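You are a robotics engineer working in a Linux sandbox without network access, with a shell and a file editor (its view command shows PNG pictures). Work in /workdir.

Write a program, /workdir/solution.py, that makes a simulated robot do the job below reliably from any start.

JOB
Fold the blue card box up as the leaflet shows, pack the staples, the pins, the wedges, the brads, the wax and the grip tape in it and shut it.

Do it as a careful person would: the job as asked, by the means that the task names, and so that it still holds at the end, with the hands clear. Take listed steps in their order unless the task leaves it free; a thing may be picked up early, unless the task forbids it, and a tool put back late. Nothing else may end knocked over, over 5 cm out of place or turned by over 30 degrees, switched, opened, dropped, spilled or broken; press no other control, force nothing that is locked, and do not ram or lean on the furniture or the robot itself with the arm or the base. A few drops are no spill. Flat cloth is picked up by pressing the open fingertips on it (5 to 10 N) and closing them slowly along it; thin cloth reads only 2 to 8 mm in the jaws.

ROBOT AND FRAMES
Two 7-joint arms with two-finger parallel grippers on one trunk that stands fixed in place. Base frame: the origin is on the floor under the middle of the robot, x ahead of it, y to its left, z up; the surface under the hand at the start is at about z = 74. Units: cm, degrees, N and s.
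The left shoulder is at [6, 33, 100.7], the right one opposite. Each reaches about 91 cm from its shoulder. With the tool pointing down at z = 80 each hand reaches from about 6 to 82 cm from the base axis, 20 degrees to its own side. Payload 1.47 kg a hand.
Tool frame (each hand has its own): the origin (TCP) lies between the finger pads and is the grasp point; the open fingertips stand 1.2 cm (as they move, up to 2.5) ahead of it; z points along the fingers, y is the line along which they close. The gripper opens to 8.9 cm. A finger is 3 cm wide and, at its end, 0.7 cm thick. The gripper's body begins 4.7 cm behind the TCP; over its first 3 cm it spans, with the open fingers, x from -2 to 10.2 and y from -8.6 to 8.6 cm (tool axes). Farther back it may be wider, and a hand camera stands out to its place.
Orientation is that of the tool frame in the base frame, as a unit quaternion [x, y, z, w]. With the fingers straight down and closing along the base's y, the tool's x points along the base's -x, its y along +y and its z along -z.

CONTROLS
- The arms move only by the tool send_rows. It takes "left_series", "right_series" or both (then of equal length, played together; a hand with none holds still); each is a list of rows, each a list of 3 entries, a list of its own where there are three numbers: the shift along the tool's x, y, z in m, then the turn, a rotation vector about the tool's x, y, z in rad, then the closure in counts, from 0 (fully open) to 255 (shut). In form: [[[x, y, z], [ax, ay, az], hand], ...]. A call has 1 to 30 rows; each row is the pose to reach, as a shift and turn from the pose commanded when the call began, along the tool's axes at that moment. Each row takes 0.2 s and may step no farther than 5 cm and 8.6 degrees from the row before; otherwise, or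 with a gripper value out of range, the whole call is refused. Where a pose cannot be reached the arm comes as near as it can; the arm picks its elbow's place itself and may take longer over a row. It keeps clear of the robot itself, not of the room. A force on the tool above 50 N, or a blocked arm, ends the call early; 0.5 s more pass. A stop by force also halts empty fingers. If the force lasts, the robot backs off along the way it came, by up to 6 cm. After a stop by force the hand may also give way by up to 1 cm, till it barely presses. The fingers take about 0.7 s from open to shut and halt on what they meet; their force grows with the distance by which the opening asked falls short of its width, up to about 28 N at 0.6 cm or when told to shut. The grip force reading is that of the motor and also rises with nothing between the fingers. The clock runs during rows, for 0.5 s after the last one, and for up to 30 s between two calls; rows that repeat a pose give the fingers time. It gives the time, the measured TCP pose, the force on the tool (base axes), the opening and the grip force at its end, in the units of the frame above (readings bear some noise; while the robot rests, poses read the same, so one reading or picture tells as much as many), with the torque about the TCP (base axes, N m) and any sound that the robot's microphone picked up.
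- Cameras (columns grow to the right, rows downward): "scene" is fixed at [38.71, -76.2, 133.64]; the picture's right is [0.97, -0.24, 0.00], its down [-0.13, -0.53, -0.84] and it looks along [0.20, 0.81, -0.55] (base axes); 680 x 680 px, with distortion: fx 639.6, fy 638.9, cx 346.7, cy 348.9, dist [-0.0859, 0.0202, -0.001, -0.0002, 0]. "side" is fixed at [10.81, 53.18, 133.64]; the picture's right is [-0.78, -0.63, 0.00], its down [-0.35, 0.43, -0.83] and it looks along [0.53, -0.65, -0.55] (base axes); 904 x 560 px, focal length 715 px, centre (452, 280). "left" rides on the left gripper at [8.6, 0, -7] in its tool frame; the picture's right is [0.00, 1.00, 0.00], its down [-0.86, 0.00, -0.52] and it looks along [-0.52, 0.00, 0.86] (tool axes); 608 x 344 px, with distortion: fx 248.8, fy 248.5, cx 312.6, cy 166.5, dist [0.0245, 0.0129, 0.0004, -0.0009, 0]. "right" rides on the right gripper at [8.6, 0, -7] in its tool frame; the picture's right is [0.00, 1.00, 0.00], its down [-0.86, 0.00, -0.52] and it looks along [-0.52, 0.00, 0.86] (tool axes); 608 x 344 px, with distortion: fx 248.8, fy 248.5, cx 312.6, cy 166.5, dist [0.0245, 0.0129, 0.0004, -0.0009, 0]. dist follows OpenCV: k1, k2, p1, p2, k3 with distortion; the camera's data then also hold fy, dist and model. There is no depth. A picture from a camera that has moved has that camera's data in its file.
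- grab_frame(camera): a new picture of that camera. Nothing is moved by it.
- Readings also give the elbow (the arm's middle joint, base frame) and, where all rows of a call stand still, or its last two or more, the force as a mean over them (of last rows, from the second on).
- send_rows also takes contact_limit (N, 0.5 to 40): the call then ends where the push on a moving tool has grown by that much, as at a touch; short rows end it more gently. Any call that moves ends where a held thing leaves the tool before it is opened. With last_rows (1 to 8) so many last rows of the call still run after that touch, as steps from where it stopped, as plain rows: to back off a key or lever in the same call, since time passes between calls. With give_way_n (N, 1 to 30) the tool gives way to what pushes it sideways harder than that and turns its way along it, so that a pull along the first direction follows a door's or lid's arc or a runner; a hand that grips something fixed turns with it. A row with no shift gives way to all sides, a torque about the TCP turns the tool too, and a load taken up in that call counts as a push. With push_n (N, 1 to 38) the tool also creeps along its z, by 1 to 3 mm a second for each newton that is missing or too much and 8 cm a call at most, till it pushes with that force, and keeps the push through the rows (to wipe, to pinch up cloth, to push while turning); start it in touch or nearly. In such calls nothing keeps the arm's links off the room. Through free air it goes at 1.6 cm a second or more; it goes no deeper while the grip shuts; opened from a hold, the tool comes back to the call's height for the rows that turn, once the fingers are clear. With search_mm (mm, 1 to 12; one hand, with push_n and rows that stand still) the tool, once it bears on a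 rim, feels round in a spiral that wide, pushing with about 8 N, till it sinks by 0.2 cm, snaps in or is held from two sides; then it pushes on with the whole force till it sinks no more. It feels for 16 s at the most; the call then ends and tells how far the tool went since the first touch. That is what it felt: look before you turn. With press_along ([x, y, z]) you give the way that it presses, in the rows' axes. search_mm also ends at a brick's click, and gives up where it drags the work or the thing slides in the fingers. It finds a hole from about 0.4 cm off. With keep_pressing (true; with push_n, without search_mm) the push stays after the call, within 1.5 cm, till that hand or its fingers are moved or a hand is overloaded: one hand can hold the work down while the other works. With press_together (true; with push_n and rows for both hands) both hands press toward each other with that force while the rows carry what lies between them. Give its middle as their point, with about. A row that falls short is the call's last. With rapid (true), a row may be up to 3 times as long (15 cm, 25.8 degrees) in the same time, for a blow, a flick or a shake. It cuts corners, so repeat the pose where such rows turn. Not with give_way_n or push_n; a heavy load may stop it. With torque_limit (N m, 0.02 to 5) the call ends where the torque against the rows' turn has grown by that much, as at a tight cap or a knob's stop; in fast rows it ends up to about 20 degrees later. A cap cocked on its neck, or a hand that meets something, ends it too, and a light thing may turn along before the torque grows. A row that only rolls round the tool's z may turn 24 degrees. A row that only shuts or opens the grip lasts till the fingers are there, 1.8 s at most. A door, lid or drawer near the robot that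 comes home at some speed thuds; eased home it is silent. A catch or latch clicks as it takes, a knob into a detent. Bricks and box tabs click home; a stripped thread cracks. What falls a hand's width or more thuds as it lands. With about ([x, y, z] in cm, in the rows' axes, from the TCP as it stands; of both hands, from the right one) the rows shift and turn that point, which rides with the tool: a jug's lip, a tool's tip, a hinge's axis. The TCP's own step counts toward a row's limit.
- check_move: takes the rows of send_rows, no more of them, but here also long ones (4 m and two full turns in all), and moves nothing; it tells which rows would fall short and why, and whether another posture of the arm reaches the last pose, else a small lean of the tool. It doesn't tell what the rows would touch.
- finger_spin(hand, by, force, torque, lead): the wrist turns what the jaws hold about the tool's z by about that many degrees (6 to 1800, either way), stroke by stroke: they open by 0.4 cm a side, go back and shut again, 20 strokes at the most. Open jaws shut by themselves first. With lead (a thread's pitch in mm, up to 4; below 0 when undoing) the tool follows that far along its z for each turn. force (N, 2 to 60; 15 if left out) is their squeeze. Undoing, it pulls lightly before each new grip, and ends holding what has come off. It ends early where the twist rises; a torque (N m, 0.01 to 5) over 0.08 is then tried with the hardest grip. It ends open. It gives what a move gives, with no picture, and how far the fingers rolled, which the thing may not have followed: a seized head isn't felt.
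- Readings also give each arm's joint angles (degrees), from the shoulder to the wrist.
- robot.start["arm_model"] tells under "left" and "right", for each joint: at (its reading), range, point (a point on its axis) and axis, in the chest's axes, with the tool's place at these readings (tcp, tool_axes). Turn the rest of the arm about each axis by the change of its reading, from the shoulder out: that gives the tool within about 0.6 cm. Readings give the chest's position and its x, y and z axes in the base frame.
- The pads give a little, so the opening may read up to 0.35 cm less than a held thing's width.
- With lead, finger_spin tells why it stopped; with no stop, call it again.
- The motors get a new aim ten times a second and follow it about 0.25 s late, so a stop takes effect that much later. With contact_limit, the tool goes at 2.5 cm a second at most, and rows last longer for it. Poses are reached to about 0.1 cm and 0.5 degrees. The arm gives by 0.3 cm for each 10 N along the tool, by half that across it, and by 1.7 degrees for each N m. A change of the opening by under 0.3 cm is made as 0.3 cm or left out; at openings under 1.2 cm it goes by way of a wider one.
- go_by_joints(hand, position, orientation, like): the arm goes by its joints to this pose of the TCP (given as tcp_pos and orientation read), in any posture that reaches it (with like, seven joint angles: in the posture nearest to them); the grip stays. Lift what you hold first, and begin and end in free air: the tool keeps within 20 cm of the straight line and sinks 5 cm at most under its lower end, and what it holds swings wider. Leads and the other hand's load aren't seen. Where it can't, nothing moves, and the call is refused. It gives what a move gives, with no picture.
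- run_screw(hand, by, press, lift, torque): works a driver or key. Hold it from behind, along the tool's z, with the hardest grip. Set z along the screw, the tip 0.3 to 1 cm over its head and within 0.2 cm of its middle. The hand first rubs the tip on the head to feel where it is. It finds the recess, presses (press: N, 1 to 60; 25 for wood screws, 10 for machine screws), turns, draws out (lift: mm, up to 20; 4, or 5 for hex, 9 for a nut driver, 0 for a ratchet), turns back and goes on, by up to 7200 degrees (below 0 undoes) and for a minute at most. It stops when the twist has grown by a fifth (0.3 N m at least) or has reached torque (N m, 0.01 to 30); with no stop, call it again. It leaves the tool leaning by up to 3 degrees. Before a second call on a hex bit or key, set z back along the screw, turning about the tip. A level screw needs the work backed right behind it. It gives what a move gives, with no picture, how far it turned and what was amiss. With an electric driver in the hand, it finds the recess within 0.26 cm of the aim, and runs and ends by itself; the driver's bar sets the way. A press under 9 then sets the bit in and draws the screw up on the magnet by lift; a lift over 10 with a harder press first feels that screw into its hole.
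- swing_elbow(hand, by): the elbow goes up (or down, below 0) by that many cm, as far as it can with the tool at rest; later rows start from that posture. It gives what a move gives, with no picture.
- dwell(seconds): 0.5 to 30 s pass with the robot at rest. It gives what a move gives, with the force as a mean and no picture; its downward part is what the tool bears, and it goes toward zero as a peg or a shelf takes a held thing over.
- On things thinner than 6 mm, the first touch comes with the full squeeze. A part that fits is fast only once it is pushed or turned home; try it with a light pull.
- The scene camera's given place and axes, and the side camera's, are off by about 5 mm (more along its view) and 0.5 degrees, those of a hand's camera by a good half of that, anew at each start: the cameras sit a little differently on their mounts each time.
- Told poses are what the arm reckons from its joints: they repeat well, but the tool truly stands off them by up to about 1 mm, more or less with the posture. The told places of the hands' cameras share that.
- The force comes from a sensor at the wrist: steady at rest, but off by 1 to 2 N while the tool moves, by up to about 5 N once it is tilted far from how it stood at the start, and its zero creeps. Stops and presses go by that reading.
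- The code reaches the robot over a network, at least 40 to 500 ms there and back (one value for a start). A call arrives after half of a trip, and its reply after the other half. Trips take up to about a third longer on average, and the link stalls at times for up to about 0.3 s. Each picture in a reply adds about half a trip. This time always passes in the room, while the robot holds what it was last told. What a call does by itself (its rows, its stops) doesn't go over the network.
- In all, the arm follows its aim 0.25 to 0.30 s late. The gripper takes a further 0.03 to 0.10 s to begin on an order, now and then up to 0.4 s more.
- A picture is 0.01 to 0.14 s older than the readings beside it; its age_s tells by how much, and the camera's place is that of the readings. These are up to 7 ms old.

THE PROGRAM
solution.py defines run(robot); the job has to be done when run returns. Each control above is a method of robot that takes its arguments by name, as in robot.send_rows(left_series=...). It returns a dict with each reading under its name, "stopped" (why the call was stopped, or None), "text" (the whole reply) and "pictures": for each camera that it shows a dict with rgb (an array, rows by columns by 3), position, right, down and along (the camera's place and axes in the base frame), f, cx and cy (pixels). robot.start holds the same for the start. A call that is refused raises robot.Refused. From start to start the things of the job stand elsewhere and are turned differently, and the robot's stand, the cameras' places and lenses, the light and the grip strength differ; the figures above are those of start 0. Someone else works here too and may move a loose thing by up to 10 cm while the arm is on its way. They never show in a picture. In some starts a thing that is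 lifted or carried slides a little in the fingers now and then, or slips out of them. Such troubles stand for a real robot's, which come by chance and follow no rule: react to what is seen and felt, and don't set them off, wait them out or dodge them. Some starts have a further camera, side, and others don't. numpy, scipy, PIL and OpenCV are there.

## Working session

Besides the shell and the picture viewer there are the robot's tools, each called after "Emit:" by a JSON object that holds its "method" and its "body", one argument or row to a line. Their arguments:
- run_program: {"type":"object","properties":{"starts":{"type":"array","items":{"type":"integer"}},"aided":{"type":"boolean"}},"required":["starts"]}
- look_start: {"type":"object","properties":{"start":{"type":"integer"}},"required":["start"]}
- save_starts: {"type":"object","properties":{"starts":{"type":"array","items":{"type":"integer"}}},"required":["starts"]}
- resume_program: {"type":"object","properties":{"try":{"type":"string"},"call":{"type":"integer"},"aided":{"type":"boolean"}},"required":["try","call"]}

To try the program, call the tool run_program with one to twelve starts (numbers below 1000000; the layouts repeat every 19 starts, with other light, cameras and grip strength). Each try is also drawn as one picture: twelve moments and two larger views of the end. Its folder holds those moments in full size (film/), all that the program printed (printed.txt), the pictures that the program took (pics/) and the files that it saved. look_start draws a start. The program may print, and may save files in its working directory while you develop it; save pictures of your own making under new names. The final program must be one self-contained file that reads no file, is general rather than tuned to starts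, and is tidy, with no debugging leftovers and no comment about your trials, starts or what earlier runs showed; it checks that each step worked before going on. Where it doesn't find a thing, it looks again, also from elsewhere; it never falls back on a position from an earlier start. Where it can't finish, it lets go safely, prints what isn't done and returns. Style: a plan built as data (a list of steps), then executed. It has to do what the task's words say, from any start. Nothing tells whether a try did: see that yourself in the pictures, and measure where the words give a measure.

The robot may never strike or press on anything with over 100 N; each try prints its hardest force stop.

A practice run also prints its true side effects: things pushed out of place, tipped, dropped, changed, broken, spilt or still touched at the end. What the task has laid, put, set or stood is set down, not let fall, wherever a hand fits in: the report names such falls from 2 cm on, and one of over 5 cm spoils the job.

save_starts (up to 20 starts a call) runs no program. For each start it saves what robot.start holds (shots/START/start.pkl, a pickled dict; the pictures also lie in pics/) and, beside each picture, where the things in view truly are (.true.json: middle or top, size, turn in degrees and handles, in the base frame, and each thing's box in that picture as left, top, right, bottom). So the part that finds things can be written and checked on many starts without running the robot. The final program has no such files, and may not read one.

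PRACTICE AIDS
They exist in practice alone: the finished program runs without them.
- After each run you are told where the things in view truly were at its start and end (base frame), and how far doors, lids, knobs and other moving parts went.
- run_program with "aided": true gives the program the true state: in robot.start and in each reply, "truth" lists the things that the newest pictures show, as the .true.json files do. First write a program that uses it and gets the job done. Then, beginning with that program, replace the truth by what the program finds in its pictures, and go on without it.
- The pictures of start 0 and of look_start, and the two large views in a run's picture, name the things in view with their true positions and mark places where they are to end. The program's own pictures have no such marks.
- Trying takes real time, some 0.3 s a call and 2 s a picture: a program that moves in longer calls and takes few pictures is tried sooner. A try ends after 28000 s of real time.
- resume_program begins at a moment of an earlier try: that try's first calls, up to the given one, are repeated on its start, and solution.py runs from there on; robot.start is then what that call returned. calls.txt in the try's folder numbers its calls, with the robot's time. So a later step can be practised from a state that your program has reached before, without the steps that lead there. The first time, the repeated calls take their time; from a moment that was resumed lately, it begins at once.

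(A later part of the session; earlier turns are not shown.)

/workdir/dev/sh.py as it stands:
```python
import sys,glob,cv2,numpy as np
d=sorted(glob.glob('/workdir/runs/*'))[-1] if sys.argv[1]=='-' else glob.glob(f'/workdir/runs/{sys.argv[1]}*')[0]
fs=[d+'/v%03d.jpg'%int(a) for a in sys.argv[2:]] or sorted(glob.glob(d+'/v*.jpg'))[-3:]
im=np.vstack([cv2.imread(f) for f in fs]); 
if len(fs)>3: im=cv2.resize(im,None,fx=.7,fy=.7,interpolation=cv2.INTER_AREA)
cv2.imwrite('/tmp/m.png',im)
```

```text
truly, parts that move: blue card box right front ear turns from 90 (shut) to 0 (open) degrees: -0 at the start, -11.7 to 154.9 on the way, 89.6 at the end; blue card box right side turns from 90 (shut) to 0 (open) degrees: 0 at the start, 0 to 140.1 on the way, 89.7 at the end; blue card box left front ear turns from 90 (shut) to 0 (open) degrees: -0 at the start, -10.6 to 154.1 on the way, 89.6 at the end; blue card box left side turns from 90 (shut) to 0 (open) degrees: 0 at the start, 0 to 139.6 on the way, 89.3 at the end; blue card box right back ear turns from 90 (shut) to 0 (open) degrees: 0 at the start, -11.7 to 157.5 on the way, 89.4 at the end; blue card box front wall turns from 90 (shut) to 0 (open) degrees: -0 at the start, -0.2 to 91.6 on the way, 89.5 at the end; blue card box wall top turns from 90 (shut) to 0 (open) degrees: -0 at the start, -0 to 87.9 on the way, 85.3 at the end; blue card box left back ear turns from 90 (shut) to 0 (open) degrees: 0 at the start, -10.6 to 161 on the way, 89.4 at the end
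   at call 467, step from 456, v20: pack:1247>move:1488>move:199>play:1526>play:228>check_load:241
Trouble in "pack the wax": it has slipped out of the fingers
The box is folded, packed and shut.
end: bw=87 lid=94 tuck=85 wt=85
calls 570 sim 1071 real 1035

start 60: the program ran to its end; ended at 1108 s after 566 calls; force stops 0; side effects: none; picture: runs/072_start60/film.png
truly, at the start (base frame, cm): blue card box middle [45.9, -11.0, 74.1], turned -123.0 degrees; staples middle [31.6, 6.2, 74.9], turned -73.0 degrees; blue card box inside top [46.1, -11.1, 74.3], turned -123.0 degrees; pins middle [35.4, -32.6, 74.9], turned 95.0 degrees; wedges middle [54.2, 9.2, 74.9], turned 93.0 degrees; brads middle [62.7, -38.6, 74.9], turned -114.0 degrees; wax middle [32.0, -40.6, 74.9], turned -112.0 degrees; grip tape middle [47.3, 12.3, 74.9], turned -91.0 degrees; leather grip middle [42.5, -48.0, 74.9], turned -90.0 degrees; blue card box right back ear middle [47.8, -25.3, 74.1], turned to 0.0 degrees (shut 90.0, open 0.0); blue card box right side middle [39.9, -20.4, 74.1], turned to 0.0 degrees (shut 90.0, open 0.0); stop collar middle [50.5, -48.0, 74.6], turned -90.0 degrees; blue card box left front ear middle [43.9, 3.4, 74.1], turned to -0.0 degrees (shut 90.0, open 0.0); blue card box right lid wing middle [56.0, -29.4, 74.1], turned to 0.0 degrees (shut 90.0, open 0.0); blue card box inner wall middle [33.5, -3.1, 74.1], turned to 0.0 degrees (shut 90.0, open 0.0); blue card box wall top middle [35.8, -4.5, 74.1], turned to -0.0 degrees (shut 90.0, open 0.0)
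truly, at the end (base frame, cm): blue card box middle [46.4, -11.4, 74.1], turned -124.0 degrees; staples middle [52.2, -9.0, 75.2], turned -34.0 degrees; blue card box inside top [46.5, -11.5, 74.3], turned -124.0 degrees; pins middle [46.1, -17.7, 75.2], turned 146.0 degrees; wedges middle [47.7, -5.8, 75.2], turned 145.0 degrees; brads middle [41.6, -14.9, 75.2], turned 146.0 degrees; wax middle [49.2, -13.4, 75.2], turned -128.0 degrees; grip tape middle [44.5, -10.3, 75.2], turned -91.0 degrees; blue card box left lid wing middle [51.3, -4.7, 77.1], turned to 88.1 degrees (shut 90.0, open 0.0); blue card box right lid wing middle [42.1, -18.4, 77.1], turned to 90.5 degrees (shut 90.0, open 0.0); blue card box left side middle [51.2, -4.2, 76.6], turned to 89.2 degrees (shut 90.0, open 0.0); blue card box right side middle [41.6, -18.6, 76.6], turned to 89.2 degrees (shut 90.0, open 0.0); blue card box left back ear middle [55.2, -10.1, 76.6], turned to 89.5 degrees (shut 90.0, open 0.0); blue card box right back ear middle [48.6, -20.0, 76.6], turned to 89.5 degrees (shut 90.0, open 0.0); blue card box lid middle [46.9, -11.7, 78.9], turned to 92.0 degrees (shut 90.0, open 0.0); blue card box left front ear middle [44.1, -3.0, 76.6], turned to 89.6 degrees (shut 90.0, open 0.0)
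truly, parts that move: blue card box right back ear turns from 90 (shut) to 0 (open) degrees: 0 at the start, -13.7 to 157.9 on the way, 89.5 at the end; blue card box right side turns from 90 (shut) to 0 (open) degrees: 0 at the start, 0 to 141.1 on the way, 89.2 at the end; blue card box left front ear turns from 90 (shut) to 0 (open) degrees: -0 at the start, -9.7 to 153.6 on the way, 89.6 at the end; blue card box right lid wing turns from 90 (shut) to 0 (open) degrees: 0 at the start, 0 to 161.7 on the way, 90.5 at the end; blue card box inner wall turns from 90 (shut) to 0 (open) degrees: 0 at the start, 0 to 123.8 on the way, 95.8 at the end; blue card box wall top turns from 90 (shut) to 0 (open) degrees: -0 at the start, -0 to 84.7 on the way, 84.7 at the end; blue card box right front ear turns from 90 (shut) to 0 (open) degrees: -0 at the start, -13.7 to 154.2 on the way, 89.6 at the end; blue card box back wall turns from 90 (shut) to 0 (open) degrees: -0 at the start, -0.1 to 90.5 on the way, 90.3 at the end
   pins moved in calls 399..400 by [ 2.2 -6.4  0. ]
The box is folded, packed and shut.
end: bw=90 lid=92 tuck=86 wt=85
calls 566 sim 1108 real 1035

start 61: the program ran to its end; ended at 1085 s after 557 calls; force stops 0; side effects: none; picture: runs/072_start61/film.png
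truly, at the start (base frame, cm): blue card box middle [41.7, 2.9, 74.1], turned -74.0 degrees; staples middle [35.1, 25.6, 74.9], turned 101.0 degrees; blue card box inside top [41.9, 2.9, 74.3], turned -74.0 degrees; pins middle [52.0, -25.7, 74.9], turned 119.0 degrees; wedges middle [46.5, 24.6, 74.9], turned -19.0 degrees; brads middle [38.2, -18.6, 74.9], turned -156.0 degrees; wax middle [47.5, -18.3, 74.9], turned -165.0 degrees; grip tape middle [57.3, 25.2, 74.9], turned -128.0 degrees; blue card box left back ear middle [47.6, 16.0, 74.1], turned to 0.0 degrees (shut 90.0, open 0.0); blue card box left side middle [38.7, 13.5, 74.1], turned to 0.0 degrees (shut 90.0, open 0.0); blue card box back wall middle [50.7, 5.4, 74.1], turned to -0.0 degrees (shut 90.0, open 0.0); blue card box left lid wing middle [56.7, 17.5, 74.1], turned to 0.0 degrees (shut 90.0, open 0.0); blue card box left front ear middle [29.6, 10.9, 74.1], turned to -0.0 degrees (shut 90.0, open 0.0); blue card box right front ear middle [35.6, -10.3, 74.1], turned to -0.0 degrees (shut 90.0, open 0.0); blue card box lid middle [59.2, 7.8, 74.1], turned to -0.0 degrees (shut 90.0, open 0.0); blue card box front wall middle [32.7, 0.3, 74.1], turned to -0.0 degrees (shut 90.0, open 0.0)
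truly, at the end (base frame, cm): blue card box middle [42.3, 3.6, 74.1], turned -75.0 degrees; staples middle [44.0, 9.9, 75.2], turned -166.0 degrees; blue card box inside top [42.4, 3.6, 74.3], turned -75.0 degrees; wedges middle [38.9, 8.4, 75.2], turned 14.0 degrees; brads middle [41.7, -2.1, 75.2], turned -165.0 degrees; wax middle [46.0, 4.7, 75.2], turned -165.0 degrees; grip tape middle [40.0, 3.1, 75.2], turned -98.0 degrees; blue card box right lid wing middle [44.7, -4.3, 77.0], turned to 90.2 degrees (shut 90.0, open 0.0); blue card box left lid wing middle [40.4, 11.6, 77.0], turned to 89.8 degrees (shut 90.0, open 0.0); blue card box right side middle [44.5, -4.8, 76.6], turned to 89.3 degrees (shut 90.0, open 0.0); blue card box left side middle [40.0, 12.0, 76.6], turned to 89.3 degrees (shut 90.0, open 0.0); blue card box right back ear middle [50.2, -0.5, 76.6], turned to 89.5 degrees (shut 90.0, open 0.0); blue card box left back ear middle [47.1, 11.1, 76.6], turned to 89.5 degrees (shut 90.0, open 0.0); blue card box lid middle [42.8, 3.7, 78.9], turned to 92.2 degrees (shut 90.0, open 0.0); blue card box right front ear middle [37.4, -3.7, 76.6], turned to 89.6 degrees (shut 90.0, open 0.0); blue card box left front ear middle [34.4, 7.4, 76.6], turned to 89.6 degrees (shut 90.0, open 0.0)
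truly, parts that move: blue card box left back ear turns from 90 (shut) to 0 (open) degrees: 0 at the start, -12.2 to 159.7 on the way, 89.5 at the end; blue card box left side turns from 90 (shut) to 0 (open) degrees: 0 at the start, 0 to 140.4 on the way, 89.3 at the end; blue card box back wall turns from 90 (shut) to 0 (open) degrees: -0 at the start, -0.5 to 90.5 on the way, 88.7 at the end; blue card box left lid wing turns from 90 (shut) to 0 (open) degrees: 0 at the start, 0 to 160.8 on the way, 89.8 at the end; blue card box left front ear turns from 90 (shut) to 0 (open) degrees: -0 at the start, -12.2 to 153.6 on the way, 89.6 at the end; blue card box right front ear turns from 90 (shut) to 0 (open) degrees: -0 at the start, -10.4 to 153.3 on the way, 89.6 at the end; blue card box lid turns from 90 (shut) to 0 (open) degrees: -0 at the start, -0 to 92.2 on the way, 92.2 at the end; blue card box front wall turns from 90 (shut) to 0 (open) degrees: -0 at the start, -0.2 to 91.3 on the way, 89.5 at the end
The box is folded, packed and shut.
end: bw=89 lid=92 tuck=86 wt=86
calls 557 sim 1085 real 1068

start 63: the program ran to its end; ended at 1049 s after 543 calls; force stops 0; side effects: none; picture: runs/072_start63/film.png
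truly, at the start (base frame, cm): blue card box middle [42.4, -0.8, 74.1], turned -70.0 degrees; staples middle [42.2, 22.5, 74.9], turned 44.0 degrees; blue card box inside top [42.6, -0.8, 74.3], turned -70.0 degrees; pins middle [44.0, -20.5, 74.9], turned -71.0 degrees; wedges middle [32.8, 20.6, 74.9], turned -101.0 degrees; brads middle [63.9, -19.0, 74.9], turned 161.0 degrees; wax middle [37.8, -27.2, 74.9], turned -179.0 degrees; grip tape middle [49.1, 26.2, 74.9], turned -9.0 degrees; blue card box left back ear middle [47.3, 12.7, 74.1], turned to 0.0 degrees (shut 90.0, open 0.0); blue card box left side middle [38.6, 9.5, 74.1], turned to 0.0 degrees (shut 90.0, open 0.0); blue card box left lid wing middle [56.2, 14.9, 74.1], turned to 0.0 degrees (shut 90.0, open 0.0); blue card box back wall middle [51.2, 2.4, 74.1], turned to -0.0 degrees (shut 90.0, open 0.0); blue card box left front ear middle [29.7, 6.2, 74.1], turned to -0.0 degrees (shut 90.0, open 0.0); blue card box lid middle [59.4, 5.5, 74.1], turned to -0.0 degrees (shut 90.0, open 0.0); blue card box right front ear middle [37.4, -14.5, 74.1], turned to -0.0 degrees (shut 90.0, open 0.0); blue card box front wall middle [33.7, -4.1, 74.1], turned to -0.0 degrees (shut 90.0, open 0.0)
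truly, at the end (base frame, cm): blue card box middle [43.8, -0.8, 74.1], turned -70.0 degrees; staples middle [44.9, 5.4, 75.2], turned 20.0 degrees; blue card box inside top [44.0, -0.7, 74.3], turned -70.0 degrees; pins middle [48.6, -4.8, 75.2], turned 20.0 degrees; wedges middle [39.8, 3.4, 75.2], turned 20.0 degrees; brads middle [43.6, -6.5, 75.2], turned 21.0 degrees; wax middle [47.2, 0.4, 75.2], turned -165.0 degrees; grip tape middle [41.6, -1.6, 75.2], turned 21.0 degrees; blue card box right lid wing middle [47.0, -8.4, 77.1], turned to 89.6 degrees (shut 90.0, open 0.0); blue card box left lid wing middle [41.3, 7.1, 77.1], turned to 87.7 degrees (shut 90.0, open 0.0); blue card box right side middle [46.8, -8.9, 76.6], turned to 89.2 degrees (shut 90.0, open 0.0); blue card box left side middle [40.8, 7.3, 76.6], turned to 89.2 degrees (shut 90.0, open 0.0); blue card box right back ear middle [52.1, -4.1, 76.6], turned to 89.5 degrees (shut 90.0, open 0.0); blue card box left back ear middle [47.9, 7.1, 76.6], turned to 89.5 degrees (shut 90.0, open 0.0); blue card box lid middle [44.4, -0.6, 78.9], turned to 92.0 degrees (shut 90.0, open 0.0); blue card box right front ear middle [39.7, -8.5, 76.6], turned to 89.6 degrees (shut 90.0, open 0.0)
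truly, parts that move: blue card box left back ear turns from 90 (shut) to 0 (open) degrees: 0 at the start, -14.6 to 158.1 on the way, 89.5 at the end; blue card box left side turns from 90 (shut) to 0 (open) degrees: 0 at the start, 0 to 141.6 on the way, 89.2 at the end; blue card box left lid wing turns from 90 (shut) to 0 (open) degrees: 0 at the start, 0 to 159.8 on the way, 87.7 at the end; blue card box back wall turns from 90 (shut) to 0 (open) degrees: -0 at the start, -0.2 to 90.5 on the way, 89.6 at the end; blue card box left front ear turns from 90 (shut) to 0 (open) degrees: -0 at the start, -14.7 to 152.3 on the way, 90 at the end; blue card box lid turns from 90 (shut) to 0 (open) degrees: -0 at the start, -0.4 to 92 on the way, 92 at the end; blue card box right front ear turns from 90 (shut) to 0 (open) degrees: -0 at the start, -9.6 to 152.7 on the way, 89.6 at the end; blue card box front wall turns from 90 (shut) to 0 (open) degrees: -0 at the start, -0.1 to 92 on the way, 89.5 at the end
The box is folded, packed and shut.
end: bw=90 lid=92 tuck=86 wt=85
calls 543 sim 1049 real 1005

start 64: the program ran to its end; ended at 1050 s after 541 calls; force stops 0; side effects: none; picture: runs/072_start64/film.png
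truly, at the start (base frame, cm): blue card box middle [40.9, -9.5, 74.1], turned -94.0 degrees; staples middle [35.0, 12.5, 74.9], turned 109.0 degrees; blue card box inside top [41.1, -9.5, 74.3], turned -94.0 degrees; pins middle [30.9, -24.8, 74.9], turned 15.0 degrees; wedges middle [60.0, 12.6, 74.9], turned 8.0 degrees; brads middle [52.1, -29.8, 74.9], turned 0.0 degrees; wax middle [39.0, -32.3, 74.9], turned 71.0 degrees; grip tape middle [49.4, 10.6, 74.9], turned 59.0 degrees; blue card box left side middle [41.7, 1.6, 74.1], turned to 0.0 degrees (shut 90.0, open 0.0); blue card box left back ear middle [51.0, 0.9, 74.1], turned to 0.0 degrees (shut 90.0, open 0.0); blue card box left front ear middle [32.3, 2.2, 74.1], turned to -0.0 degrees (shut 90.0, open 0.0); blue card box right side middle [40.1, -20.5, 74.1], turned to 0.0 degrees (shut 90.0, open 0.0); blue card box right front ear middle [30.7, -19.8, 74.1], turned to -0.0 degrees (shut 90.0, open 0.0); blue card box right back ear middle [49.4, -21.1, 74.1], turned to 0.0 degrees (shut 90.0, open 0.0); blue card box left lid wing middle [60.0, -0.8, 74.1], turned to 0.0 degrees (shut 90.0, open 0.0); leather grip middle [42.5, -43.0, 74.9], turned -90.0 degrees
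truly, at the end (base frame, cm): blue card box middle [42.2, -9.6, 74.1], turned -93.0 degrees; staples middle [45.5, -4.3, 75.2], turned 178.0 degrees; blue card box inside top [42.3, -9.6, 74.3], turned -93.0 degrees; pins middle [44.8, -15.1, 75.2], turned -4.0 degrees; wedges middle [40.1, -4.1, 75.2], turned 176.0 degrees; brads middle [39.5, -14.7, 75.2], turned -3.0 degrees; wax middle [46.1, -9.7, 75.2], turned 71.0 degrees; grip tape middle [39.8, -9.4, 75.2], turned 90.0 degrees; blue card box left lid wing middle [42.9, -1.4, 77.0], turned to 89.4 degrees (shut 90.0, open 0.0); blue card box right lid wing middle [42.1, -17.8, 77.0], turned to 88.5 degrees (shut 90.0, open 0.0); blue card box left side middle [42.6, -0.9, 76.6], turned to 89.3 degrees (shut 90.0, open 0.0); blue card box right side middle [41.7, -18.2, 76.6], turned to 89.3 degrees (shut 90.0, open 0.0); blue card box left back ear middle [49.1, -4.0, 76.6], turned to 89.5 degrees (shut 90.0, open 0.0); blue card box right back ear middle [48.4, -15.9, 76.6], turned to 89.5 degrees (shut 90.0, open 0.0); blue card box lid middle [42.8, -9.6, 78.8], turned to 92.1 degrees (shut 90.0, open 0.0); blue card box left front ear middle [35.9, -3.5, 76.6], turned to 89.6 degrees (shut 90.0, open 0.0)
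truly, parts that move: blue card box left side turns from 90 (shut) to 0 (open) degrees: 0 at the start, 0 to 140.3 on the way, 89.3 at the end; blue card box left back ear turns from 90 (shut) to 0 (open) degrees: 0 at the start, -12 to 158.7 on the way, 89.5 at the end; blue card box left front ear turns from 90 (shut) to 0 (open) degrees: -0 at the start, -12 to 156.1 on the way, 89.6 at the end; blue card box right side turns from 90 (shut) to 0 (open) degrees: 0 at the start, 0 to 140.5 on the way, 89.3 at the end; blue card box right front ear turns from 90 (shut) to 0 (open) degrees: -0 at the start, -12.4 to 152.8 on the way, 89.6 at the end; blue card box right back ear turns from 90 (shut) to 0 (open) degrees: 0 at the start, -12.4 to 159.7 on the way, 89.5 at the end; blue card box left lid wing turns from 90 (shut) to 0 (open) degrees: 0 at the start, 0 to 160.9 on the way, 89.4 at the end; blue card box front wall turns from 90 (shut) to 0 (open) degrees: -0 at the start, -0.2 to 91.2 on the way, 89.5 at the end
The box is folded, packed and shut.
end: bw=90 lid=92 tuck=86 wt=86
calls 541 sim 1049 real 971

start 65: the program ran to its end; ended at 1032 s after 549 calls; force stops 0; side effects: none; picture: runs/072_start65/film.png
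truly, at the start (base frame, cm): blue card box middle [40.8, 3.9, 74.1], turned -104.0 degrees; staples middle [53.5, 20.9, 74.9], turned 169.0 degrees; blue card box inside top [41.0, 3.9, 74.3], turned -104.0 degrees; pins middle [62.3, -15.8, 74.9], turned -177.0 degrees; wedges middle [30.2, 25.8, 74.9], turned 131.0 degrees; brads middle [45.3, -24.7, 74.9], turned 80.0 degrees; wax middle [50.8, -17.2, 74.9], turned -171.0 degrees; grip tape middle [41.8, 20.8, 74.9], turned -170.0 degrees; blue card box right side middle [38.2, -6.8, 74.1], turned to 0.0 degrees (shut 90.0, open 0.0); blue card box right back ear middle [47.2, -9.0, 74.1], turned to 0.0 degrees (shut 90.0, open 0.0); blue card box left front ear middle [34.2, 16.9, 74.1], turned to -0.0 degrees (shut 90.0, open 0.0); blue card box right front ear middle [29.0, -4.6, 74.1], turned to -0.0 degrees (shut 90.0, open 0.0); blue card box left side middle [43.4, 14.7, 74.1], turned to 0.0 degrees (shut 90.0, open 0.0); blue card box back wall middle [49.9, 1.7, 74.1], turned to -0.0 degrees (shut 90.0, open 0.0); blue card box front wall middle [31.8, 6.1, 74.1], turned to -0.0 degrees (shut 90.0, open 0.0); blue card box left back ear middle [52.4, 12.5, 74.1], turned to 0.0 degrees (shut 90.0, open 0.0)
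truly, at the end (base frame, cm): blue card box middle [42.2, 4.4, 74.1], turned -105.0 degrees; staples middle [46.6, 8.9, 75.2], turned 165.0 degrees; blue card box inside top [42.4, 4.4, 74.3], turned -105.0 degrees; pins middle [43.7, -1.3, 75.2], turned 165.0 degrees; brads middle [38.5, 0.2, 75.2], turned -14.0 degrees; wax middle [45.5, 3.7, 75.2], turned 158.0 degrees; grip tape middle [40.1, 5.3, 75.2], turned -125.0 degrees; blue card box left lid wing middle [44.7, 12.3, 77.0], turned to 88.0 degrees (shut 90.0, open 0.0); blue card box right lid wing middle [40.6, -3.6, 77.0], turned to 90.2 degrees (shut 90.0, open 0.0); blue card box left side middle [44.4, 12.8, 76.6], turned to 89.3 degrees (shut 90.0, open 0.0); blue card box right side middle [40.0, -4.0, 76.6], turned to 89.4 degrees (shut 90.0, open 0.0); blue card box left back ear middle [50.1, 8.5, 76.6], turned to 89.4 degrees (shut 90.0, open 0.0); blue card box right back ear middle [47.1, -3.0, 76.6], turned to 89.4 degrees (shut 90.0, open 0.0); blue card box lid middle [42.9, 4.2, 78.8], turned to 93.5 degrees (shut 90.0, open 0.0); blue card box left front ear middle [37.3, 11.6, 76.6], turned to 89.6 degrees (shut 90.0, open 0.0); blue card box right front ear middle [34.4, 0.5, 76.6], turned to 89.6 degrees (shut 90.0, open 0.0)
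truly, parts that move: blue card box right side turns from 90 (shut) to 0 (open) degrees: 0 at the start, 0 to 140.9 on the way, 89.4 at the end; blue card box right back ear turns from 90 (shut) to 0 (open) degrees: 0 at the start, -13.2 to 158.9 on the way, 89.4 at the end; blue card box left front ear turns from 90 (shut) to 0 (open) degrees: -0 at the start, -11.6 to 153.7 on the way, 89.6 at the end; blue card box right front ear turns from 90 (shut) to 0 (open) degrees: -0 at the start, -13.2 to 153.4 on the way, 89.6 at the end; blue card box left side turns from 90 (shut) to 0 (open) degrees: 0 at the start, 0 to 140.1 on the way, 89.3 at the end; blue card box back wall turns from 90 (shut) to 0 (open) degrees: -0 at the start, -0 to 90.5 on the way, 88.9 at the end; blue card box front wall turns from 90 (shut) to 0 (open) degrees: -0 at the start, -0.1 to 91.8 on the way, 89.5 at the end; blue card box left back ear turns from 90 (shut) to 0 (open) degrees: 0 at the start, -11.6 to 161.2 on the way, 89.4 at the end
The box is folded, packed and shut.
end: bw=89 lid=94 tuck=85 wt=86
calls 549 sim 1032 real 983

start 66: the program ran to its end; ended at 1029 s after 543 calls; force stops 0; side effects: none; picture: runs/072_start66/film.png
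truly, at the start (base frame, cm): blue card box middle [41.1, 3.9, 74.1], turned -79.0 degrees; staples middle [41.7, 21.9, 74.9], turned -103.0 degrees; blue card box inside top [41.2, 4.0, 74.3], turned -79.0 degrees; pins middle [71.6, -20.4, 74.9], turned 24.0 degrees; wedges middle [57.3, 27.5, 74.9], turned 39.0 degrees; brads middle [45.1, -17.1, 74.9], turned -38.0 degrees; wax middle [33.9, -16.2, 74.9], turned 166.0 degrees; grip tape middle [32.0, 23.1, 74.9], turned -18.0 degrees; blue card box left side middle [38.9, 14.8, 74.1], turned to 0.0 degrees (shut 90.0, open 0.0); blue card box left back ear middle [48.0, 16.6, 74.1], turned to 0.0 degrees (shut 90.0, open 0.0); blue card box right side middle [43.2, -6.9, 74.1], turned to 0.0 degrees (shut 90.0, open 0.0); blue card box right front ear middle [33.9, -8.7, 74.1], turned to -0.0 degrees (shut 90.0, open 0.0); blue card box right back ear middle [52.3, -5.1, 74.1], turned to 0.0 degrees (shut 90.0, open 0.0); blue card box left front ear middle [29.6, 12.9, 74.1], turned to -0.0 degrees (shut 90.0, open 0.0); blue card box left lid wing middle [57.2, 17.3, 74.1], turned to 0.0 degrees (shut 90.0, open 0.0); blue card box back wall middle [50.2, 5.8, 74.1], turned to -0.0 degrees (shut 90.0, open 0.0)
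truly, at the end (base frame, cm): blue card box middle [42.1, 4.4, 74.1], turned -78.0 degrees; staples middle [44.3, 10.4, 75.2], turned 12.0 degrees; blue card box inside top [42.3, 4.5, 74.3], turned -78.0 degrees; pins middle [46.5, -0.2, 75.2], turned -168.0 degrees; wedges middle [39.3, 9.1, 75.2], turned 11.0 degrees; brads middle [41.1, -1.2, 75.2], turned 12.0 degrees; wax middle [45.7, 5.1, 75.2], turned 152.0 degrees; grip tape middle [40.1, 3.8, 75.2], turned 12.0 degrees; blue card box right lid wing middle [44.2, -3.6, 77.1], turned to 88.2 degrees (shut 90.0, open 0.0); blue card box left lid wing middle [40.8, 12.5, 77.1], turned to 90.2 degrees (shut 90.0, open 0.0); blue card box right side middle [43.9, -4.1, 76.6], turned to 89.2 degrees (shut 90.0, open 0.0); blue card box left side middle [40.3, 12.9, 76.6], turned to 89.3 degrees (shut 90.0, open 0.0); blue card box right back ear middle [49.8, -0.1, 76.6], turned to 89.4 degrees (shut 90.0, open 0.0); blue card box left back ear middle [47.4, 11.6, 76.6], turned to 89.4 degrees (shut 90.0, open 0.0); blue card box lid middle [42.8, 4.6, 78.9], turned to 92.7 degrees (shut 90.0, open 0.0); blue card box right front ear middle [36.8, -2.5, 76.6], turned to 89.6 degrees (shut 90.0, open 0.0)
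truly, parts that move: blue card box left side turns from 90 (shut) to 0 (open) degrees: 0 at the start, 0 to 140.4 on the way, 89.3 at the end; blue card box left back ear turns from 90 (shut) to 0 (open) degrees: 0 at the start, -12.3 to 158.3 on the way, 89.4 at the end; blue card box right side turns from 90 (shut) to 0 (open) degrees: 0 at the start, 0 to 139.3 on the way, 89.2 at the end; blue card box right front ear turns from 90 (shut) to 0 (open) degrees: -0 at the start, -10 to 152.3 on the way, 89.6 at the end; blue card box right back ear turns from 90 (shut) to 0 (open) degrees: 0 at the start, -10 to 159.9 on the way, 89.4 at the end; blue card box left front ear turns from 90 (shut) to 0 (open) degrees: -0 at the start, -12.3 to 154.5 on the way, 90 at the end; blue card box left lid wing turns from 90 (shut) to 0 (open) degrees: 0 at the start, 0 to 162.1 on the way, 90.2 at the end; blue card box back wall turns from 90 (shut) to 0 (open) degrees: -0 at the start, -0.1 to 90.5 on the way, 89.9 at the end
The box is folded, packed and shut.
end: bw=90 lid=93 tuck=86 wt=86
calls 543 sim 1028 real 997

start 67: the program ran to its end; ended at 1158 s after 572 calls; force stops 0; side effects: none; picture: runs/072_start67/film.png
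truly, at the start (base frame, cm): blue card box middle [48.3, 9.0, 74.1], turned -68.0 degrees; staples middle [30.4, 21.2, 74.9], turned -40.0 degrees; blue card box inside top [48.5, 9.0, 74.3], turned -68.0 degrees; pins middle [35.9, -21.2, 74.9], turned -138.0 degrees; wedges middle [40.1, 30.5, 74.9], turned 95.0 degrees; brads middle [53.3, -20.1, 74.9], turned 127.0 degrees; wax middle [62.5, -5.1, 74.9], turned 82.0 degrees; grip tape middle [32.7, 30.4, 74.9], turned -119.0 degrees; blue card box right front ear middle [43.6, -4.8, 74.1], turned to -0.0 degrees (shut 90.0, open 0.0); blue card box right side middle [52.4, -1.3, 74.1], turned to 0.0 degrees (shut 90.0, open 0.0); stop collar middle [50.5, -28.0, 74.6], turned -90.0 degrees; leather grip middle [42.5, -28.0, 74.9], turned -90.0 degrees; blue card box left side middle [44.2, 19.3, 74.1], turned to -0.0 degrees (shut 90.0, open 0.0); blue card box right back ear middle [61.0, 2.2, 74.2], turned to 0.0 degrees (shut 90.0, open 0.0); cap nut middle [59.0, -27.5, 75.0], turned -90.0 degrees; blue card box left front ear middle [35.4, 15.7, 74.1], turned to -0.0 degrees (shut 90.0, open 0.0)
truly, at the end (base frame, cm): blue card box middle [49.1, 9.2, 74.1], turned -68.0 degrees; staples middle [50.2, 15.5, 75.2], turned 21.0 degrees; blue card box inside top [49.2, 9.3, 74.3], turned -68.0 degrees; pins middle [54.0, 5.5, 75.2], turned -159.0 degrees; wedges middle [45.2, 13.6, 75.2], turned -159.0 degrees; brads middle [48.9, 3.5, 75.2], turned -158.0 degrees; wax middle [52.6, 10.7, 75.2], turned 37.0 degrees; grip tape middle [47.0, 8.5, 75.2], turned -89.0 degrees; blue card box right lid wing middle [52.5, 1.8, 77.1], turned to 89.8 degrees (shut 90.0, open 0.0); blue card box left lid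 wing middle [46.4, 17.0, 77.1], turned to 91.4 degrees (shut 90.0, open 0.0); blue card box right side middle [52.3, 1.2, 76.6], turned to 89.4 degrees (shut 90.0, open 0.0); blue card box left side middle [45.9, 17.3, 76.6], turned to 89.3 degrees (shut 90.0, open 0.0); blue card box right back ear middle [57.4, 6.1, 76.6], turned to 89.4 degrees (shut 90.0, open 0.0); blue card box left back ear middle [53.0, 17.2, 76.6], turned to 89.4 degrees (shut 90.0, open 0.0); blue card box lid middle [49.7, 9.5, 78.9], turned to 93.1 degrees (shut 90.0, open 0.0); blue card box right front ear middle [45.1, 1.5, 76.6], turned to 89.6 degrees (shut 90.0, open 0.0)
truly, parts that move: blue card box right front ear turns from 90 (shut) to 0 (open) degrees: -0 at the start, -10.3 to 153.4 on the way, 89.6 at the end; blue card box right side turns from 90 (shut) to 0 (open) degrees: 0 at the start, 0 to 139.5 on the way, 89.4 at the end; blue card box left side turns from 90 (shut) to 0 (open) degrees: -0 at the start, -0 to 139.6 on the way, 89.3 at the end; blue card box right back ear turns from 90 (shut) to 0 (open) degrees: 0 at the start, -10.3 to 159.1 on the way, 89.4 at the end; blue card box left front ear turns from 90 (shut) to 0 (open) degrees: -0 at the start, -10.5 to 154 on the way, 90.1 at the end; blue card box left back ear turns from 90 (shut) to 0 (open) degrees: 0 at the start, -10.5 to 159.1 on the way, 89.4 at the end; blue card box front wall turns from 90 (shut) to 0 (open) degrees: -0 at the start, -0.2 to 92.1 on the way, 89.5 at the end; blue card box wall top turns from 90 (shut) to 0 (open) degrees: 0 at the start, 0 to 89 on the way, 87.1 at the end
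   staples moved in calls 92..93 by [8.5 0.2 0. ]
The box is folded, packed and shut.
end: bw=90 lid=93 tuck=85 wt=87
calls 572 sim 1157 real 1100

start 69: the program ran to its end; ended at 1174 s after 543 calls; force stops 0; side effects: none; picture: runs/072_start69/film.png
truly, at the start (base frame, cm): blue card box middle [48.8, -10.3, 74.1], turned -91.0 degrees; staples middle [51.3, 7.2, 74.9], turned 128.0 degrees; blue card box inside top [49.0, -10.3, 74.3], turned -91.0 degrees; pins middle [53.4, -31.6, 74.9], turned 20.0 degrees; wedges middle [70.9, 6.1, 74.9], turned 139.0 degrees; brads middle [54.2, -40.1, 74.9], turned -160.0 degrees; wax middle [44.9, -36.7, 74.9], turned 51.0 degrees; grip tape middle [39.5, 11.5, 74.9], turned -82.0 degrees; leather grip middle [47.5, -48.0, 74.9], turned -90.0 degrees; stop collar middle [55.5, -48.0, 74.6], turned -90.0 degrees; blue card box right side middle [48.7, -21.4, 74.1], turned to 0.0 degrees (shut 90.0, open 0.0); brass ferrule middle [48.5, -54.5, 74.4], turned -90.0 degrees; blue card box right front ear middle [39.2, -21.3, 74.1], turned to -0.0 degrees (shut 90.0, open 0.0); cap nut middle [64.0, -47.5, 75.0], turned -90.0 degrees; blue card box right back ear middle [58.0, -21.4, 74.1], turned to 0.0 degrees (shut 90.0, open 0.0); blue card box left front ear middle [39.4, 0.8, 74.1], turned to -0.0 degrees (shut 90.0, open 0.0)
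truly, at the end (base frame, cm): blue card box middle [49.5, -10.5, 74.1], turned -91.0 degrees; staples middle [52.7, -5.3, 75.2], turned 179.0 degrees; blue card box inside top [49.6, -10.5, 74.3], turned -91.0 degrees; pins middle [52.6, -15.9, 75.2], turned -1.0 degrees; wedges middle [47.2, -5.1, 75.2], turned -2.0 degrees; brads middle [47.2, -15.7, 75.2], turned 179.0 degrees; wax middle [53.3, -10.6, 75.2], turned 52.0 degrees; grip tape middle [47.0, -10.4, 75.2], turned -53.0 degrees; blue card box left lid wing middle [50.0, -2.3, 77.1], turned to 90.0 degrees (shut 90.0, open 0.0); blue card box right lid wing middle [49.7, -18.7, 77.1], turned to 89.4 degrees (shut 90.0, open 0.0); blue card box left side middle [49.6, -1.8, 76.6], turned to 89.2 degrees (shut 90.0, open 0.0); blue card box right side middle [49.3, -19.2, 76.6], turned to 89.2 degrees (shut 90.0, open 0.0); blue card box left back ear middle [56.2, -4.6, 76.6], turned to 89.5 degrees (shut 90.0, open 0.0); blue card box right back ear middle [55.9, -16.6, 76.6], turned to 89.5 degrees (shut 90.0, open 0.0); blue card box lid middle [50.1, -10.5, 78.9], turned to 92.1 degrees (shut 90.0, open 0.0); blue card box left front ear middle [43.0, -4.6, 76.6], turned to 89.6 degrees (shut 90.0, open 0.0)
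truly, parts that move: blue card box right side turns from 90 (shut) to 0 (open) degrees: 0 at the start, 0 to 141.3 on the way, 89.2 at the end; blue card box right front ear turns from 90 (shut) to 0 (open) degrees: -0 at the start, -14.2 to 154.3 on the way, 89.6 at the end; blue card box right back ear turns from 90 (shut) to 0 (open) degrees: 0 at the start, -14.2 to 161.2 on the way, 89.5 at the end; blue card box left front ear turns from 90 (shut) to 0 (open) degrees: -0 at the start, -11.5 to 154.4 on the way, 89.6 at the end; blue card box front wall turns from 90 (shut) to 0 (open) degrees: -0 at the start, -0.2 to 91.4 on the way, 89.5 at the end; blue card box wall top turns from 90 (shut) to 0 (open) degrees: -0 at the start, -0 to 84.7 on the way, 84.7 at the end; blue card box inner wall turns from 90 (shut) to 0 (open) degrees: 0 at the start, 0 to 122.2 on the way, 95.8 at the end; blue card box back wall turns from 90 (shut) to 0 (open) degrees: -0 at the start, -0.1 to 90.5 on the way, 89.7 at the end
The box is folded, packed and shut.
end: bw=90 lid=92 tuck=86 wt=85
calls 543 sim 1172 real 1115

start 70: the program ran to its end; ended at 1162 s after 547 calls; force stops 0; side effects: none; picture: runs/072_start70/film.png
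truly, at the start (base frame, cm): blue card box middle [53.6, -9.6, 74.1], turned -88.0 degrees; staples middle [38.2, 10.7, 74.9], turned 171.0 degrees; blue card box inside top [53.7, -9.6, 74.3], turned -88.0 degrees; pins middle [61.1, -41.8, 74.9], turned -145.0 degrees; wedges middle [36.1, 2.4, 74.9], turned 4.0 degrees; brads middle [61.6, -33.7, 74.9], turned -132.0 degrees; wax middle [52.8, -38.2, 74.9], turned -142.0 degrees; grip tape middle [53.7, 11.7, 74.9], turned 94.0 degrees; blue card box left side middle [53.1, 1.5, 74.1], turned to -0.0 degrees (shut 90.0, open 0.0); blue card box left front ear middle [43.6, 1.1, 74.1], turned to -0.0 degrees (shut 90.0, open 0.0); blue card box left back ear middle [62.4, 1.8, 74.1], turned to 0.0 degrees (shut 90.0, open 0.0); blue card box right front ear middle [44.5, -21.0, 74.1], turned to -0.0 degrees (shut 90.0, open 0.0); blue card box front wall middle [44.2, -10.0, 74.1], turned to -0.0 degrees (shut 90.0, open 0.0); blue card box wall top middle [41.5, -10.1, 74.1], turned to -0.0 degrees (shut 90.0, open 0.0); blue card box inner wall middle [38.8, -10.2, 74.1], turned to -0.0 degrees (shut 90.0, open 0.0); blue card box back wall middle [62.9, -9.2, 74.1], turned to 0.0 degrees (shut 90.0, open 0.0)
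truly, at the end (base frame, cm): blue card box middle [54.5, -9.1, 74.1], turned -91.0 degrees; staples middle [57.9, -3.5, 75.2], turned 179.0 degrees; blue card box inside top [54.6, -9.1, 74.3], turned -91.0 degrees; pins middle [57.9, -14.4, 75.2], turned 0.0 degrees; wedges middle [52.7, -3.5, 75.2], turned -2.0 degrees; brads middle [52.8, -14.3, 75.2], turned 0.0 degrees; wax middle [58.4, -9.0, 75.2], turned -143.0 degrees; grip tape middle [52.4, -8.9, 75.2], turned 124.0 degrees; blue card box right lid wing middle [54.8, -17.3, 77.1], turned to 90.2 degrees (shut 90.0, open 0.0); blue card box left lid wing middle [55.0, -0.9, 77.1], turned to 89.9 degrees (shut 90.0, open 0.0); blue card box right side middle [54.4, -17.8, 76.6], turned to 89.3 degrees (shut 90.0, open 0.0); blue card box left side middle [54.6, -0.4, 76.6], turned to 89.3 degrees (shut 90.0, open 0.0); blue card box right back ear middle [61.0, -15.2, 76.6], turned to 89.4 degrees (shut 90.0, open 0.0); blue card box left back ear middle [61.2, -3.2, 76.6], turned to 89.4 degrees (shut 90.0, open 0.0); blue card box lid middle [55.2, -9.1, 78.9], turned to 92.9 degrees (shut 90.0, open 0.0); blue card box right front ear middle [47.8, -14.8, 76.6], turned to 89.6 degrees (shut 90.0, open 0.0)
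truly, parts that move: blue card box left side turns from 90 (shut) to 0 (open) degrees: -0 at the start, -0 to 139.8 on the way, 89.3 at the end; blue card box left front ear turns from 90 (shut) to 0 (open) degrees: -0 at the start, -11.1 to 153.3 on the way, 90.1 at the end; blue card box left back ear turns from 90 (shut) to 0 (open) degrees: 0 at the start, -11 to 160.5 on the way, 89.4 at the end; blue card box right front ear turns from 90 (shut) to 0 (open) degrees: -0 at the start, -10.5 to 152.8 on the way, 89.6 at the end; blue card box front wall turns from 90 (shut) to 0 (open) degrees: -0 at the start, -0.2 to 91 on the way, 89.5 at the end; blue card box wall top turns from 90 (shut) to 0 (open) degrees: -0 at the start, -0 to 86 on the way, 86 at the end; blue card box inner wall turns from 90 (shut) to 0 (open) degrees: -0 at the start, -0 to 122.1 on the way, 94.4 at the end; blue card box back wall turns from 90 (shut) to 0 (open) degrees: 0 at the start, -0.1 to 90.5 on the way, 89.5 at the end
The box is folded, packed and shut.
end: bw=90 lid=93 tuck=86 wt=86
calls 547 sim 1161 real 1111
```

```bash
cd /workdir; sed -n 28,82p runs/072_start58/log.txt | cut -c1-210; python3 dev/sh.py 072_start58 3 4 5
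```

```text
    #47 fold_side:851 l [0.05 3.82 3.59] d[0.05 0.29 0.26] F[-2.  7.  6.] w5.08 g3 r [0.17 1.08 0.39] d[0.25 0.12 1.37] F[-5. -3. 25.] w0.00 g23
    #49 fold_side:855 l [-0.01 10.9   9.31] d[-0.01  0.07  0.06] F[-0.  1.  0.] w5.00 g0 r [0.23 1.11 0.4 ] d[0.31 0.15 1.38] F[-4. -2. 24.] w0.00 g23
    #50 lift_off:732 l [-0.02 10.89 11.99] d[-0.02  0.06 -0.01] F[-0.  1.  0.] w5.00 g0 r [-0.09  0.9  11.98] d[-0.   -0.06 -0.02] F[ 0.  2. -0.] w0.00 g22
    #51 look:638 l [ 2.98 14.04 16.97] d[-0.02  0.04 -0.03] F[-0.  0.  0.] w0.00 g22 r [  2.99 -14.05  17.04] d[-0.01 -0.05  0.04] F[ 0.  0. -0.] w0.00 g23
  [54 t=103 v2] left side up: q=0.92 err(0.1,-0.1,0) at(49,5,1) ls=81/84
    #57 approach:683 l [-0.01 -0.97  1.5 ] d[-0.01  0.03  0.  ] F[-0.  1.  0.] w0.00 g23 r [  0.03 -11.42   1.06] d[ 0.03 -0.   -0.  ] F[0. 0. 0.] w5.00 g0
    #61 hold_down:690 l [ 0.02 -0.99  0.51] d[0.02 0.01 0.09] F[-1.  1.  3.] w0.00 g22 r [  0.03 -11.42   1.06] d[ 0.03 -0.   -0.  ] F[0. 0. 0.] w5.00 g0
    #62 hold_down:690 l [ 0.04 -1.    0.36] d[0.04 0.   0.92] F[-7.  5. 20.] w0.00 g22 r [  0.01 -11.42   1.08] d[ 0.01 -0.    0.02] F[0. 0. 0.] w5.00 g0
    #63 hold_down:690 l [ 0.06 -1.01  0.35] d[ 0.06 -0.01  1.21] F[-10.   6.  27.] w0.00 g23 r [ -0.   -11.41   1.09] d[-0.    0.01  0.03] F[0. 0. 0.] w5.00 g0
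    #64 peel:704 l [ 0.08 -1.02  0.35] d[ 0.08 -0.02  1.21] F[-9.  6. 27.] w0.00 g22 r [ -0.05 -11.42   0.93] d[-0.05 -0.    0.02] F[0. 0. 0.] w5.00 g0
    #65 peel:704 l [ 0.09 -1.03  0.35] d[ 0.09 -0.03  1.21] F[-9.  6. 27.] w0.00 g23 r [ -0.06 -11.4    0.79] d[-0.06  0.02  0.04] F[0. 0. 0.] w5.00 g0
    #66 peel:704 l [ 0.09 -1.04  0.34] d[ 0.09 -0.04  1.21] F[-9.  6. 27.] w0.00 g23 r [ -0.07 -11.43   0.64] d[-0.07 -0.02  0.04] F[0. 0. 0.] w5.00 g0
    #67 peel:704 l [ 0.1  -1.05  0.34] d[ 0.1  -0.05  1.21] F[-8.  5. 27.] w0.00 g22 r [ -0.07 -11.44   0.46] d[-0.07 -0.03  0.02] F[ 0.  0. -0.] w5.00 g0
    #68 peel:704 l [ 0.11 -1.05  0.34] d[ 0.11 -0.05  1.21] F[-8.  5. 27.] w0.00 g22 r [ -0.   -11.47   0.35] d[-0.   -0.05  0.07] F[-0.  0.  1.] w5.00 g0
    #69 peel:704 l [ 0.11 -1.06  0.34] d[ 0.11 -0.06  1.21] F[-8.  5. 26.] w0.00 g22 r [  0.   -11.46   0.34] d[ 0.   -0.04  0.21] F[-0.  0.  3.] w5.00 g0
    #70 peel:704 l [ 0.12 -1.06  0.34] d[ 0.12 -0.06  1.21] F[-7.  5. 26.] w0.00 g23 r [ -0.   -11.44   0.34] d[-0.   -0.03  0.35] F[-1. -0.  5.] w5.04 g0
    #71 peel:707 l [ 0.13 -1.07  0.34] d[ 0.13 -0.07  1.21] F[-7.  5. 26.] w0.00 g23 r [  0.07 -11.03   0.3 ] d[ 0.07 -0.23  0.32] F[-1. -3.  6.] w5.08 g2
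    #72 peel:707 l [ 0.13 -1.07  0.34] d[ 0.13 -0.07  1.21] F[-7.  5. 26.] w0.00 g23 r [  0.1  -10.88   0.33] d[ 0.1  -0.59  0.35] F[-0. -8.  7.] w5.16 g5
    #73 peel:707 l [ 0.14 -1.07  0.34] d[ 0.14 -0.07  1.21] F[-7.  5. 26.] w0.00 g22 r [  0.11 -10.85   0.31] d[ 0.11 -0.88  0.33] F[ -1. -11.   8.] w5.24 g6
    #74 peel:707 l [ 0.16 -1.06  0.37] d[ 0.16 -0.06  1.24] F[-7.  5. 26.] w0.00 g23 r [  0.12 -10.79   0.27] d[ 0.12 -1.03  0.29] F[ -3. -14.  10.] w5.28 g8
    #75 peel:707 l [ 0.17 -1.04  0.37] d[ 0.17 -0.04  1.24] F[-7.  5. 26.] w0.00 g22 r [  0.14 -10.76   0.26] d[ 0.14 -1.15  0.27] F[ -3. -15.  10.] w5.32 g9
    #76 peel:712 l [ 0.13 -0.92  0.34] d[0.23 0.05 1.21] F[-6.  6. 26.] w0.00 g22 r [ 0.08 -9.81  2.94] d[ 0.08 -1.12  0.11] F[ -1. -15.   5.] w5.28 g8
    #77 fold_side:846 l [ 0.13 -0.92  0.34] d[0.23 0.05 1.21] F[-6.  6. 26.] w0.00 g22 r [ -0.03 -11.18   2.66] d[-0.03 -0.03  0.02] F[0. 0. 0.] w5.00 g0
    #79 push:718 l [ 0.11 -1.02  0.34] d[0.27 0.04 1.21] F[-5.  5. 25.] w0.00 g22 r [ 0.02 -4.18  4.24] d[ 0.02 -0.06  0.21] F[-0. -1.  2.] w5.04 g1
    #80 fold_side:851 l [ 0.11 -1.03  0.34] d[0.27 0.03 1.21] F[-5.  5. 25.] w0.00 g22 r [ 0.   -4.05  4.17] d[ 0.   -0.07  0.27] F[ 1. -1.  3.] w5.04 g0
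    #81 fold_side:851 l [ 0.12 -1.03  0.34] d[0.28 0.03 1.21] F[-5.  5. 25.] w0.00 g23 r [ 0.04 -3.98  3.99] d[ 0.04 -0.13  0.22] F[ 0. -2.  4.] w5.04 g0
    #82 fold_side:851 l [ 0.12 -1.03  0.34] d[0.29 0.03 1.21] F[-5.  5. 25.] w0.00 g22 r [ 0.04 -3.88  3.9 ] d[ 0.04 -0.14  0.28] F[-1. -3.  5.] w5.08 g2
    #83 fold_side:851 l [ 0.12 -1.03  0.34] d[0.29 0.03 1.21] F[-5.  5. 25.] w0.00 g22 r [ 0.03 -3.82  3.78] d[ 0.03 -0.19  0.3 ] F[-1. -4.  6.] w5.08 g2
    #84 fold_side:851 l [ 0.13 -1.04  0.36] d[0.3  0.02 1.23] F[-5.  5. 25.] w0.00 g23 r [ 0.04 -3.79  3.67] d[ 0.04 -0.26  0.34] F[-1. -4.  6.] w5.08 g3
    #85 fold_side:851 l [ 0.14 -1.04  0.36] d[0.3  0.02 1.23] F[-5.  5. 25.] w0.00 g22 r [ 0.07 -3.77  3.48] d[ 0.07 -0.34  0.3 ] F[-3. -6.  7.] w5.12 g3
    #87 fold_side:855 l [ 0.19 -1.05  0.36] d[0.35 0.   1.23] F[-4.  4. 25.] w0.00 g23 r [ -0.05 -10.91   9.26] d[-0.05 -0.07  0.01] F[ 0.  1. -0.] w5.00 g0
    #88 lift_off:732 l [-0.17 -1.02 11.98] d[-0.01  0.04 -0.02] F[-0.  1.  0.] w0.00 g23 r [  0.05 -10.88  11.95] d[ 0.05 -0.04 -0.05] F[ 0.  1. -0.] w5.00 g0
    #89 look:638 l [ 3.03 13.97 17.  ] d[ 0.03 -0.03 -0.  ] F[-0.  0.  0.] w0.00 g22 r [  2.96 -14.04  16.97] d[-0.04 -0.04 -0.03] F[ 0.  0. -0.] w0.00 g22
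  [92 t=188 v3] right side up: q=0.87 err(0.1,0.1,-0) at(49,5,1) ls=83/84 rs=80/85 rfe=0/-8 rbe=0/-8
    #95 approach:683 l [-12.41  12.26   2.36] d[-0.01  0.01  0.06] F[-0.  0.  0.] w1.60 g0 r [ 9.32 -3.03  1.31] d[ 0.02 -0.03  0.01] F[0. 0. 0.] w6.00 g0
    #99 hold_down:690 l [-12.41  12.26   2.36] d[-0.01  0.01  0.06] F[-0.  0.  0.] w1.60 g0 r [ 9.34 -3.04  0.8 ] d[ 0.04 -0.04  0.04] F[0. 0. 0.] w6.00 g0
    #100 hold_down:690 l [-12.41  12.26   2.36] d[-0.01  0.01  0.06] F[-0.  0.  0.] w1.60 g0 r [ 9.34 -2.99  0.33] d[0.04 0.01 0.11] F[0. 0. 2.] w6.00 g0
    #101 hold_down:690 l [-12.43  12.25   2.37] d[-0.03  0.    0.07] F[-0.  0.  0.] w1.60 g0 r [ 9.36 -2.96  0.3 ] d[0.06 0.04 0.55] F[-3. -2.  9.] w6.08 g2
    #102 hold_down:690 l [-12.43  12.25   2.37] d[-0.03  0.    0.07] F[-0.  0.  0.] w1.60 g0 r [ 9.37 -2.95  0.3 ] d[0.07 0.05 0.75] F[-3. -2. 12.] w6.12 g3
    #103 hold_down:690 l [-12.44  12.25   2.38] d[-0.04  0.    0.08] F[-0.  0.  0.] w1.60 g0 r [ 9.35 -2.93  0.29] d[0.05 0.07 0.89] F[-5. -2. 14.] w6.16 g5
    #104 fold_ear:873 l [-2.13  6.95  1.08] d[ 0.07  0.05 -0.02] F[-0.  0.  0.] w3.80 g0 r [ 9.45 -2.94  0.29] d[0.15 0.06 0.89] F[-4. -2. 14.] w6.16 g4
    #105 fold_ear:875 l [-2.24  7.31  1.13] d[-0.04 -0.01  0.03] F[0. 0. 0.] w2.92 g1 r [ 9.46 -2.93  0.29] d[0.16 0.07 0.89] F[-3. -2. 14.] w6.16 g4
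    #106 fold_ear:876 l [-4.56  6.    3.01] d[-0.06 -0.    0.01] F[-0.  0.  0.] w8.00 g0 r [ 9.46 -2.93  0.29] d[0.16 0.07 0.89] F[-3. -2. 14.] w6.16 g4
    #107 lift_off:732 l [-4.57  5.98 12.03] d[-0.07 -0.02  0.03] F[-0.  0.  0.] w8.00 g0 r [ 9.46 -2.93  0.29] d[0.16 0.07 0.89] F[-4. -2. 14.] w6.16 g4
    #108 fold_ear:878 l [-4.49 13.03 14.03] d[0.01 0.03 0.03] F[-0.  0.  0.] w2.04 g0 r [ 9.46 -2.91  0.29] d[0.16 0.09 0.89] F[-3. -2. 14.] w6.16 g4
    #110 play:229 l [-4.49 13.03 14.03] d[0.01 0.03 0.03] F[-0.  0.  0.] w2.04 g0 r [ 9.25 -3.02  4.93] d[-0.05 -0.02 -0.01] F[ 0. -0. -0.] w6.00 g0
    #111 lift_off:732 l [-4.49 13.03 14.03] d[0.01 0.03 0.03] F[-0.  0.  0.] w2.04 g0 r [ 9.26 -3.01 11.98] d[-0.04 -0.01 -0.02] F[ 0. -0.  0.] w6.00 g0
    #112 look:638 l [ 2.99 14.   16.96] d[-0.01 -0.   -0.04] F[-0.  0.  0.] w0.00 g21 r [  2.98 -14.03  17.  ] d[-0.02 -0.03 -0.  ] F[ 0.  0. -0.] w0.00 g22
  [115 t=231 v4] left front ear in: q=0.88 err(0.1,0.1,-0) at(49,5,1) ls=83/84 lfe=89/85 rs=78/85 rfe=0/-8 rbe=0/-8
    #118 approach:683 l [9.27 3.01 3.54] d[0. 0. 0.] F[-0. -0.  0.] w6.00 g0 r [-12.38 -12.21   2.81] d[-0. -0. -0.] F[-0. -1.  2.] w1.56 g0
   at call 118, step from 115, v4: fold_ear:868>approach:684
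Trouble in "fold the right front ear in": something is in the way
    #119 draw_out:761 l [ 9.28  3.02 19.07] d[ 0.01 -0.    0.07] F[-0. -0.  0.] w6.00 g0 r [-12.38 -12.2    2.81] d[ 0.    0.01 -0.  ] F[-0. -0.  2.] w1.56 g0
    #120 draw_out:761 l [ 9.3   3.02 19.07] d[ 0.03 -0.    0.07] F[-0. -0.  0.] w6.00 g0 r [-12.42 -12.21  18.97] d[-0.07 -0.01 -0.03] F[-0.  0. -0.] w1.60 g0
    #121 look:638 l [ 3.11 14.03 17.05] d[0.11 0.03 0.05] F[-0.  0.  0.] w0.00 g23 r [  2.96 -13.93  16.92] d[-0.04  0.07 -0.08] F[ 0.  1. -0.] w0.00 g22
```

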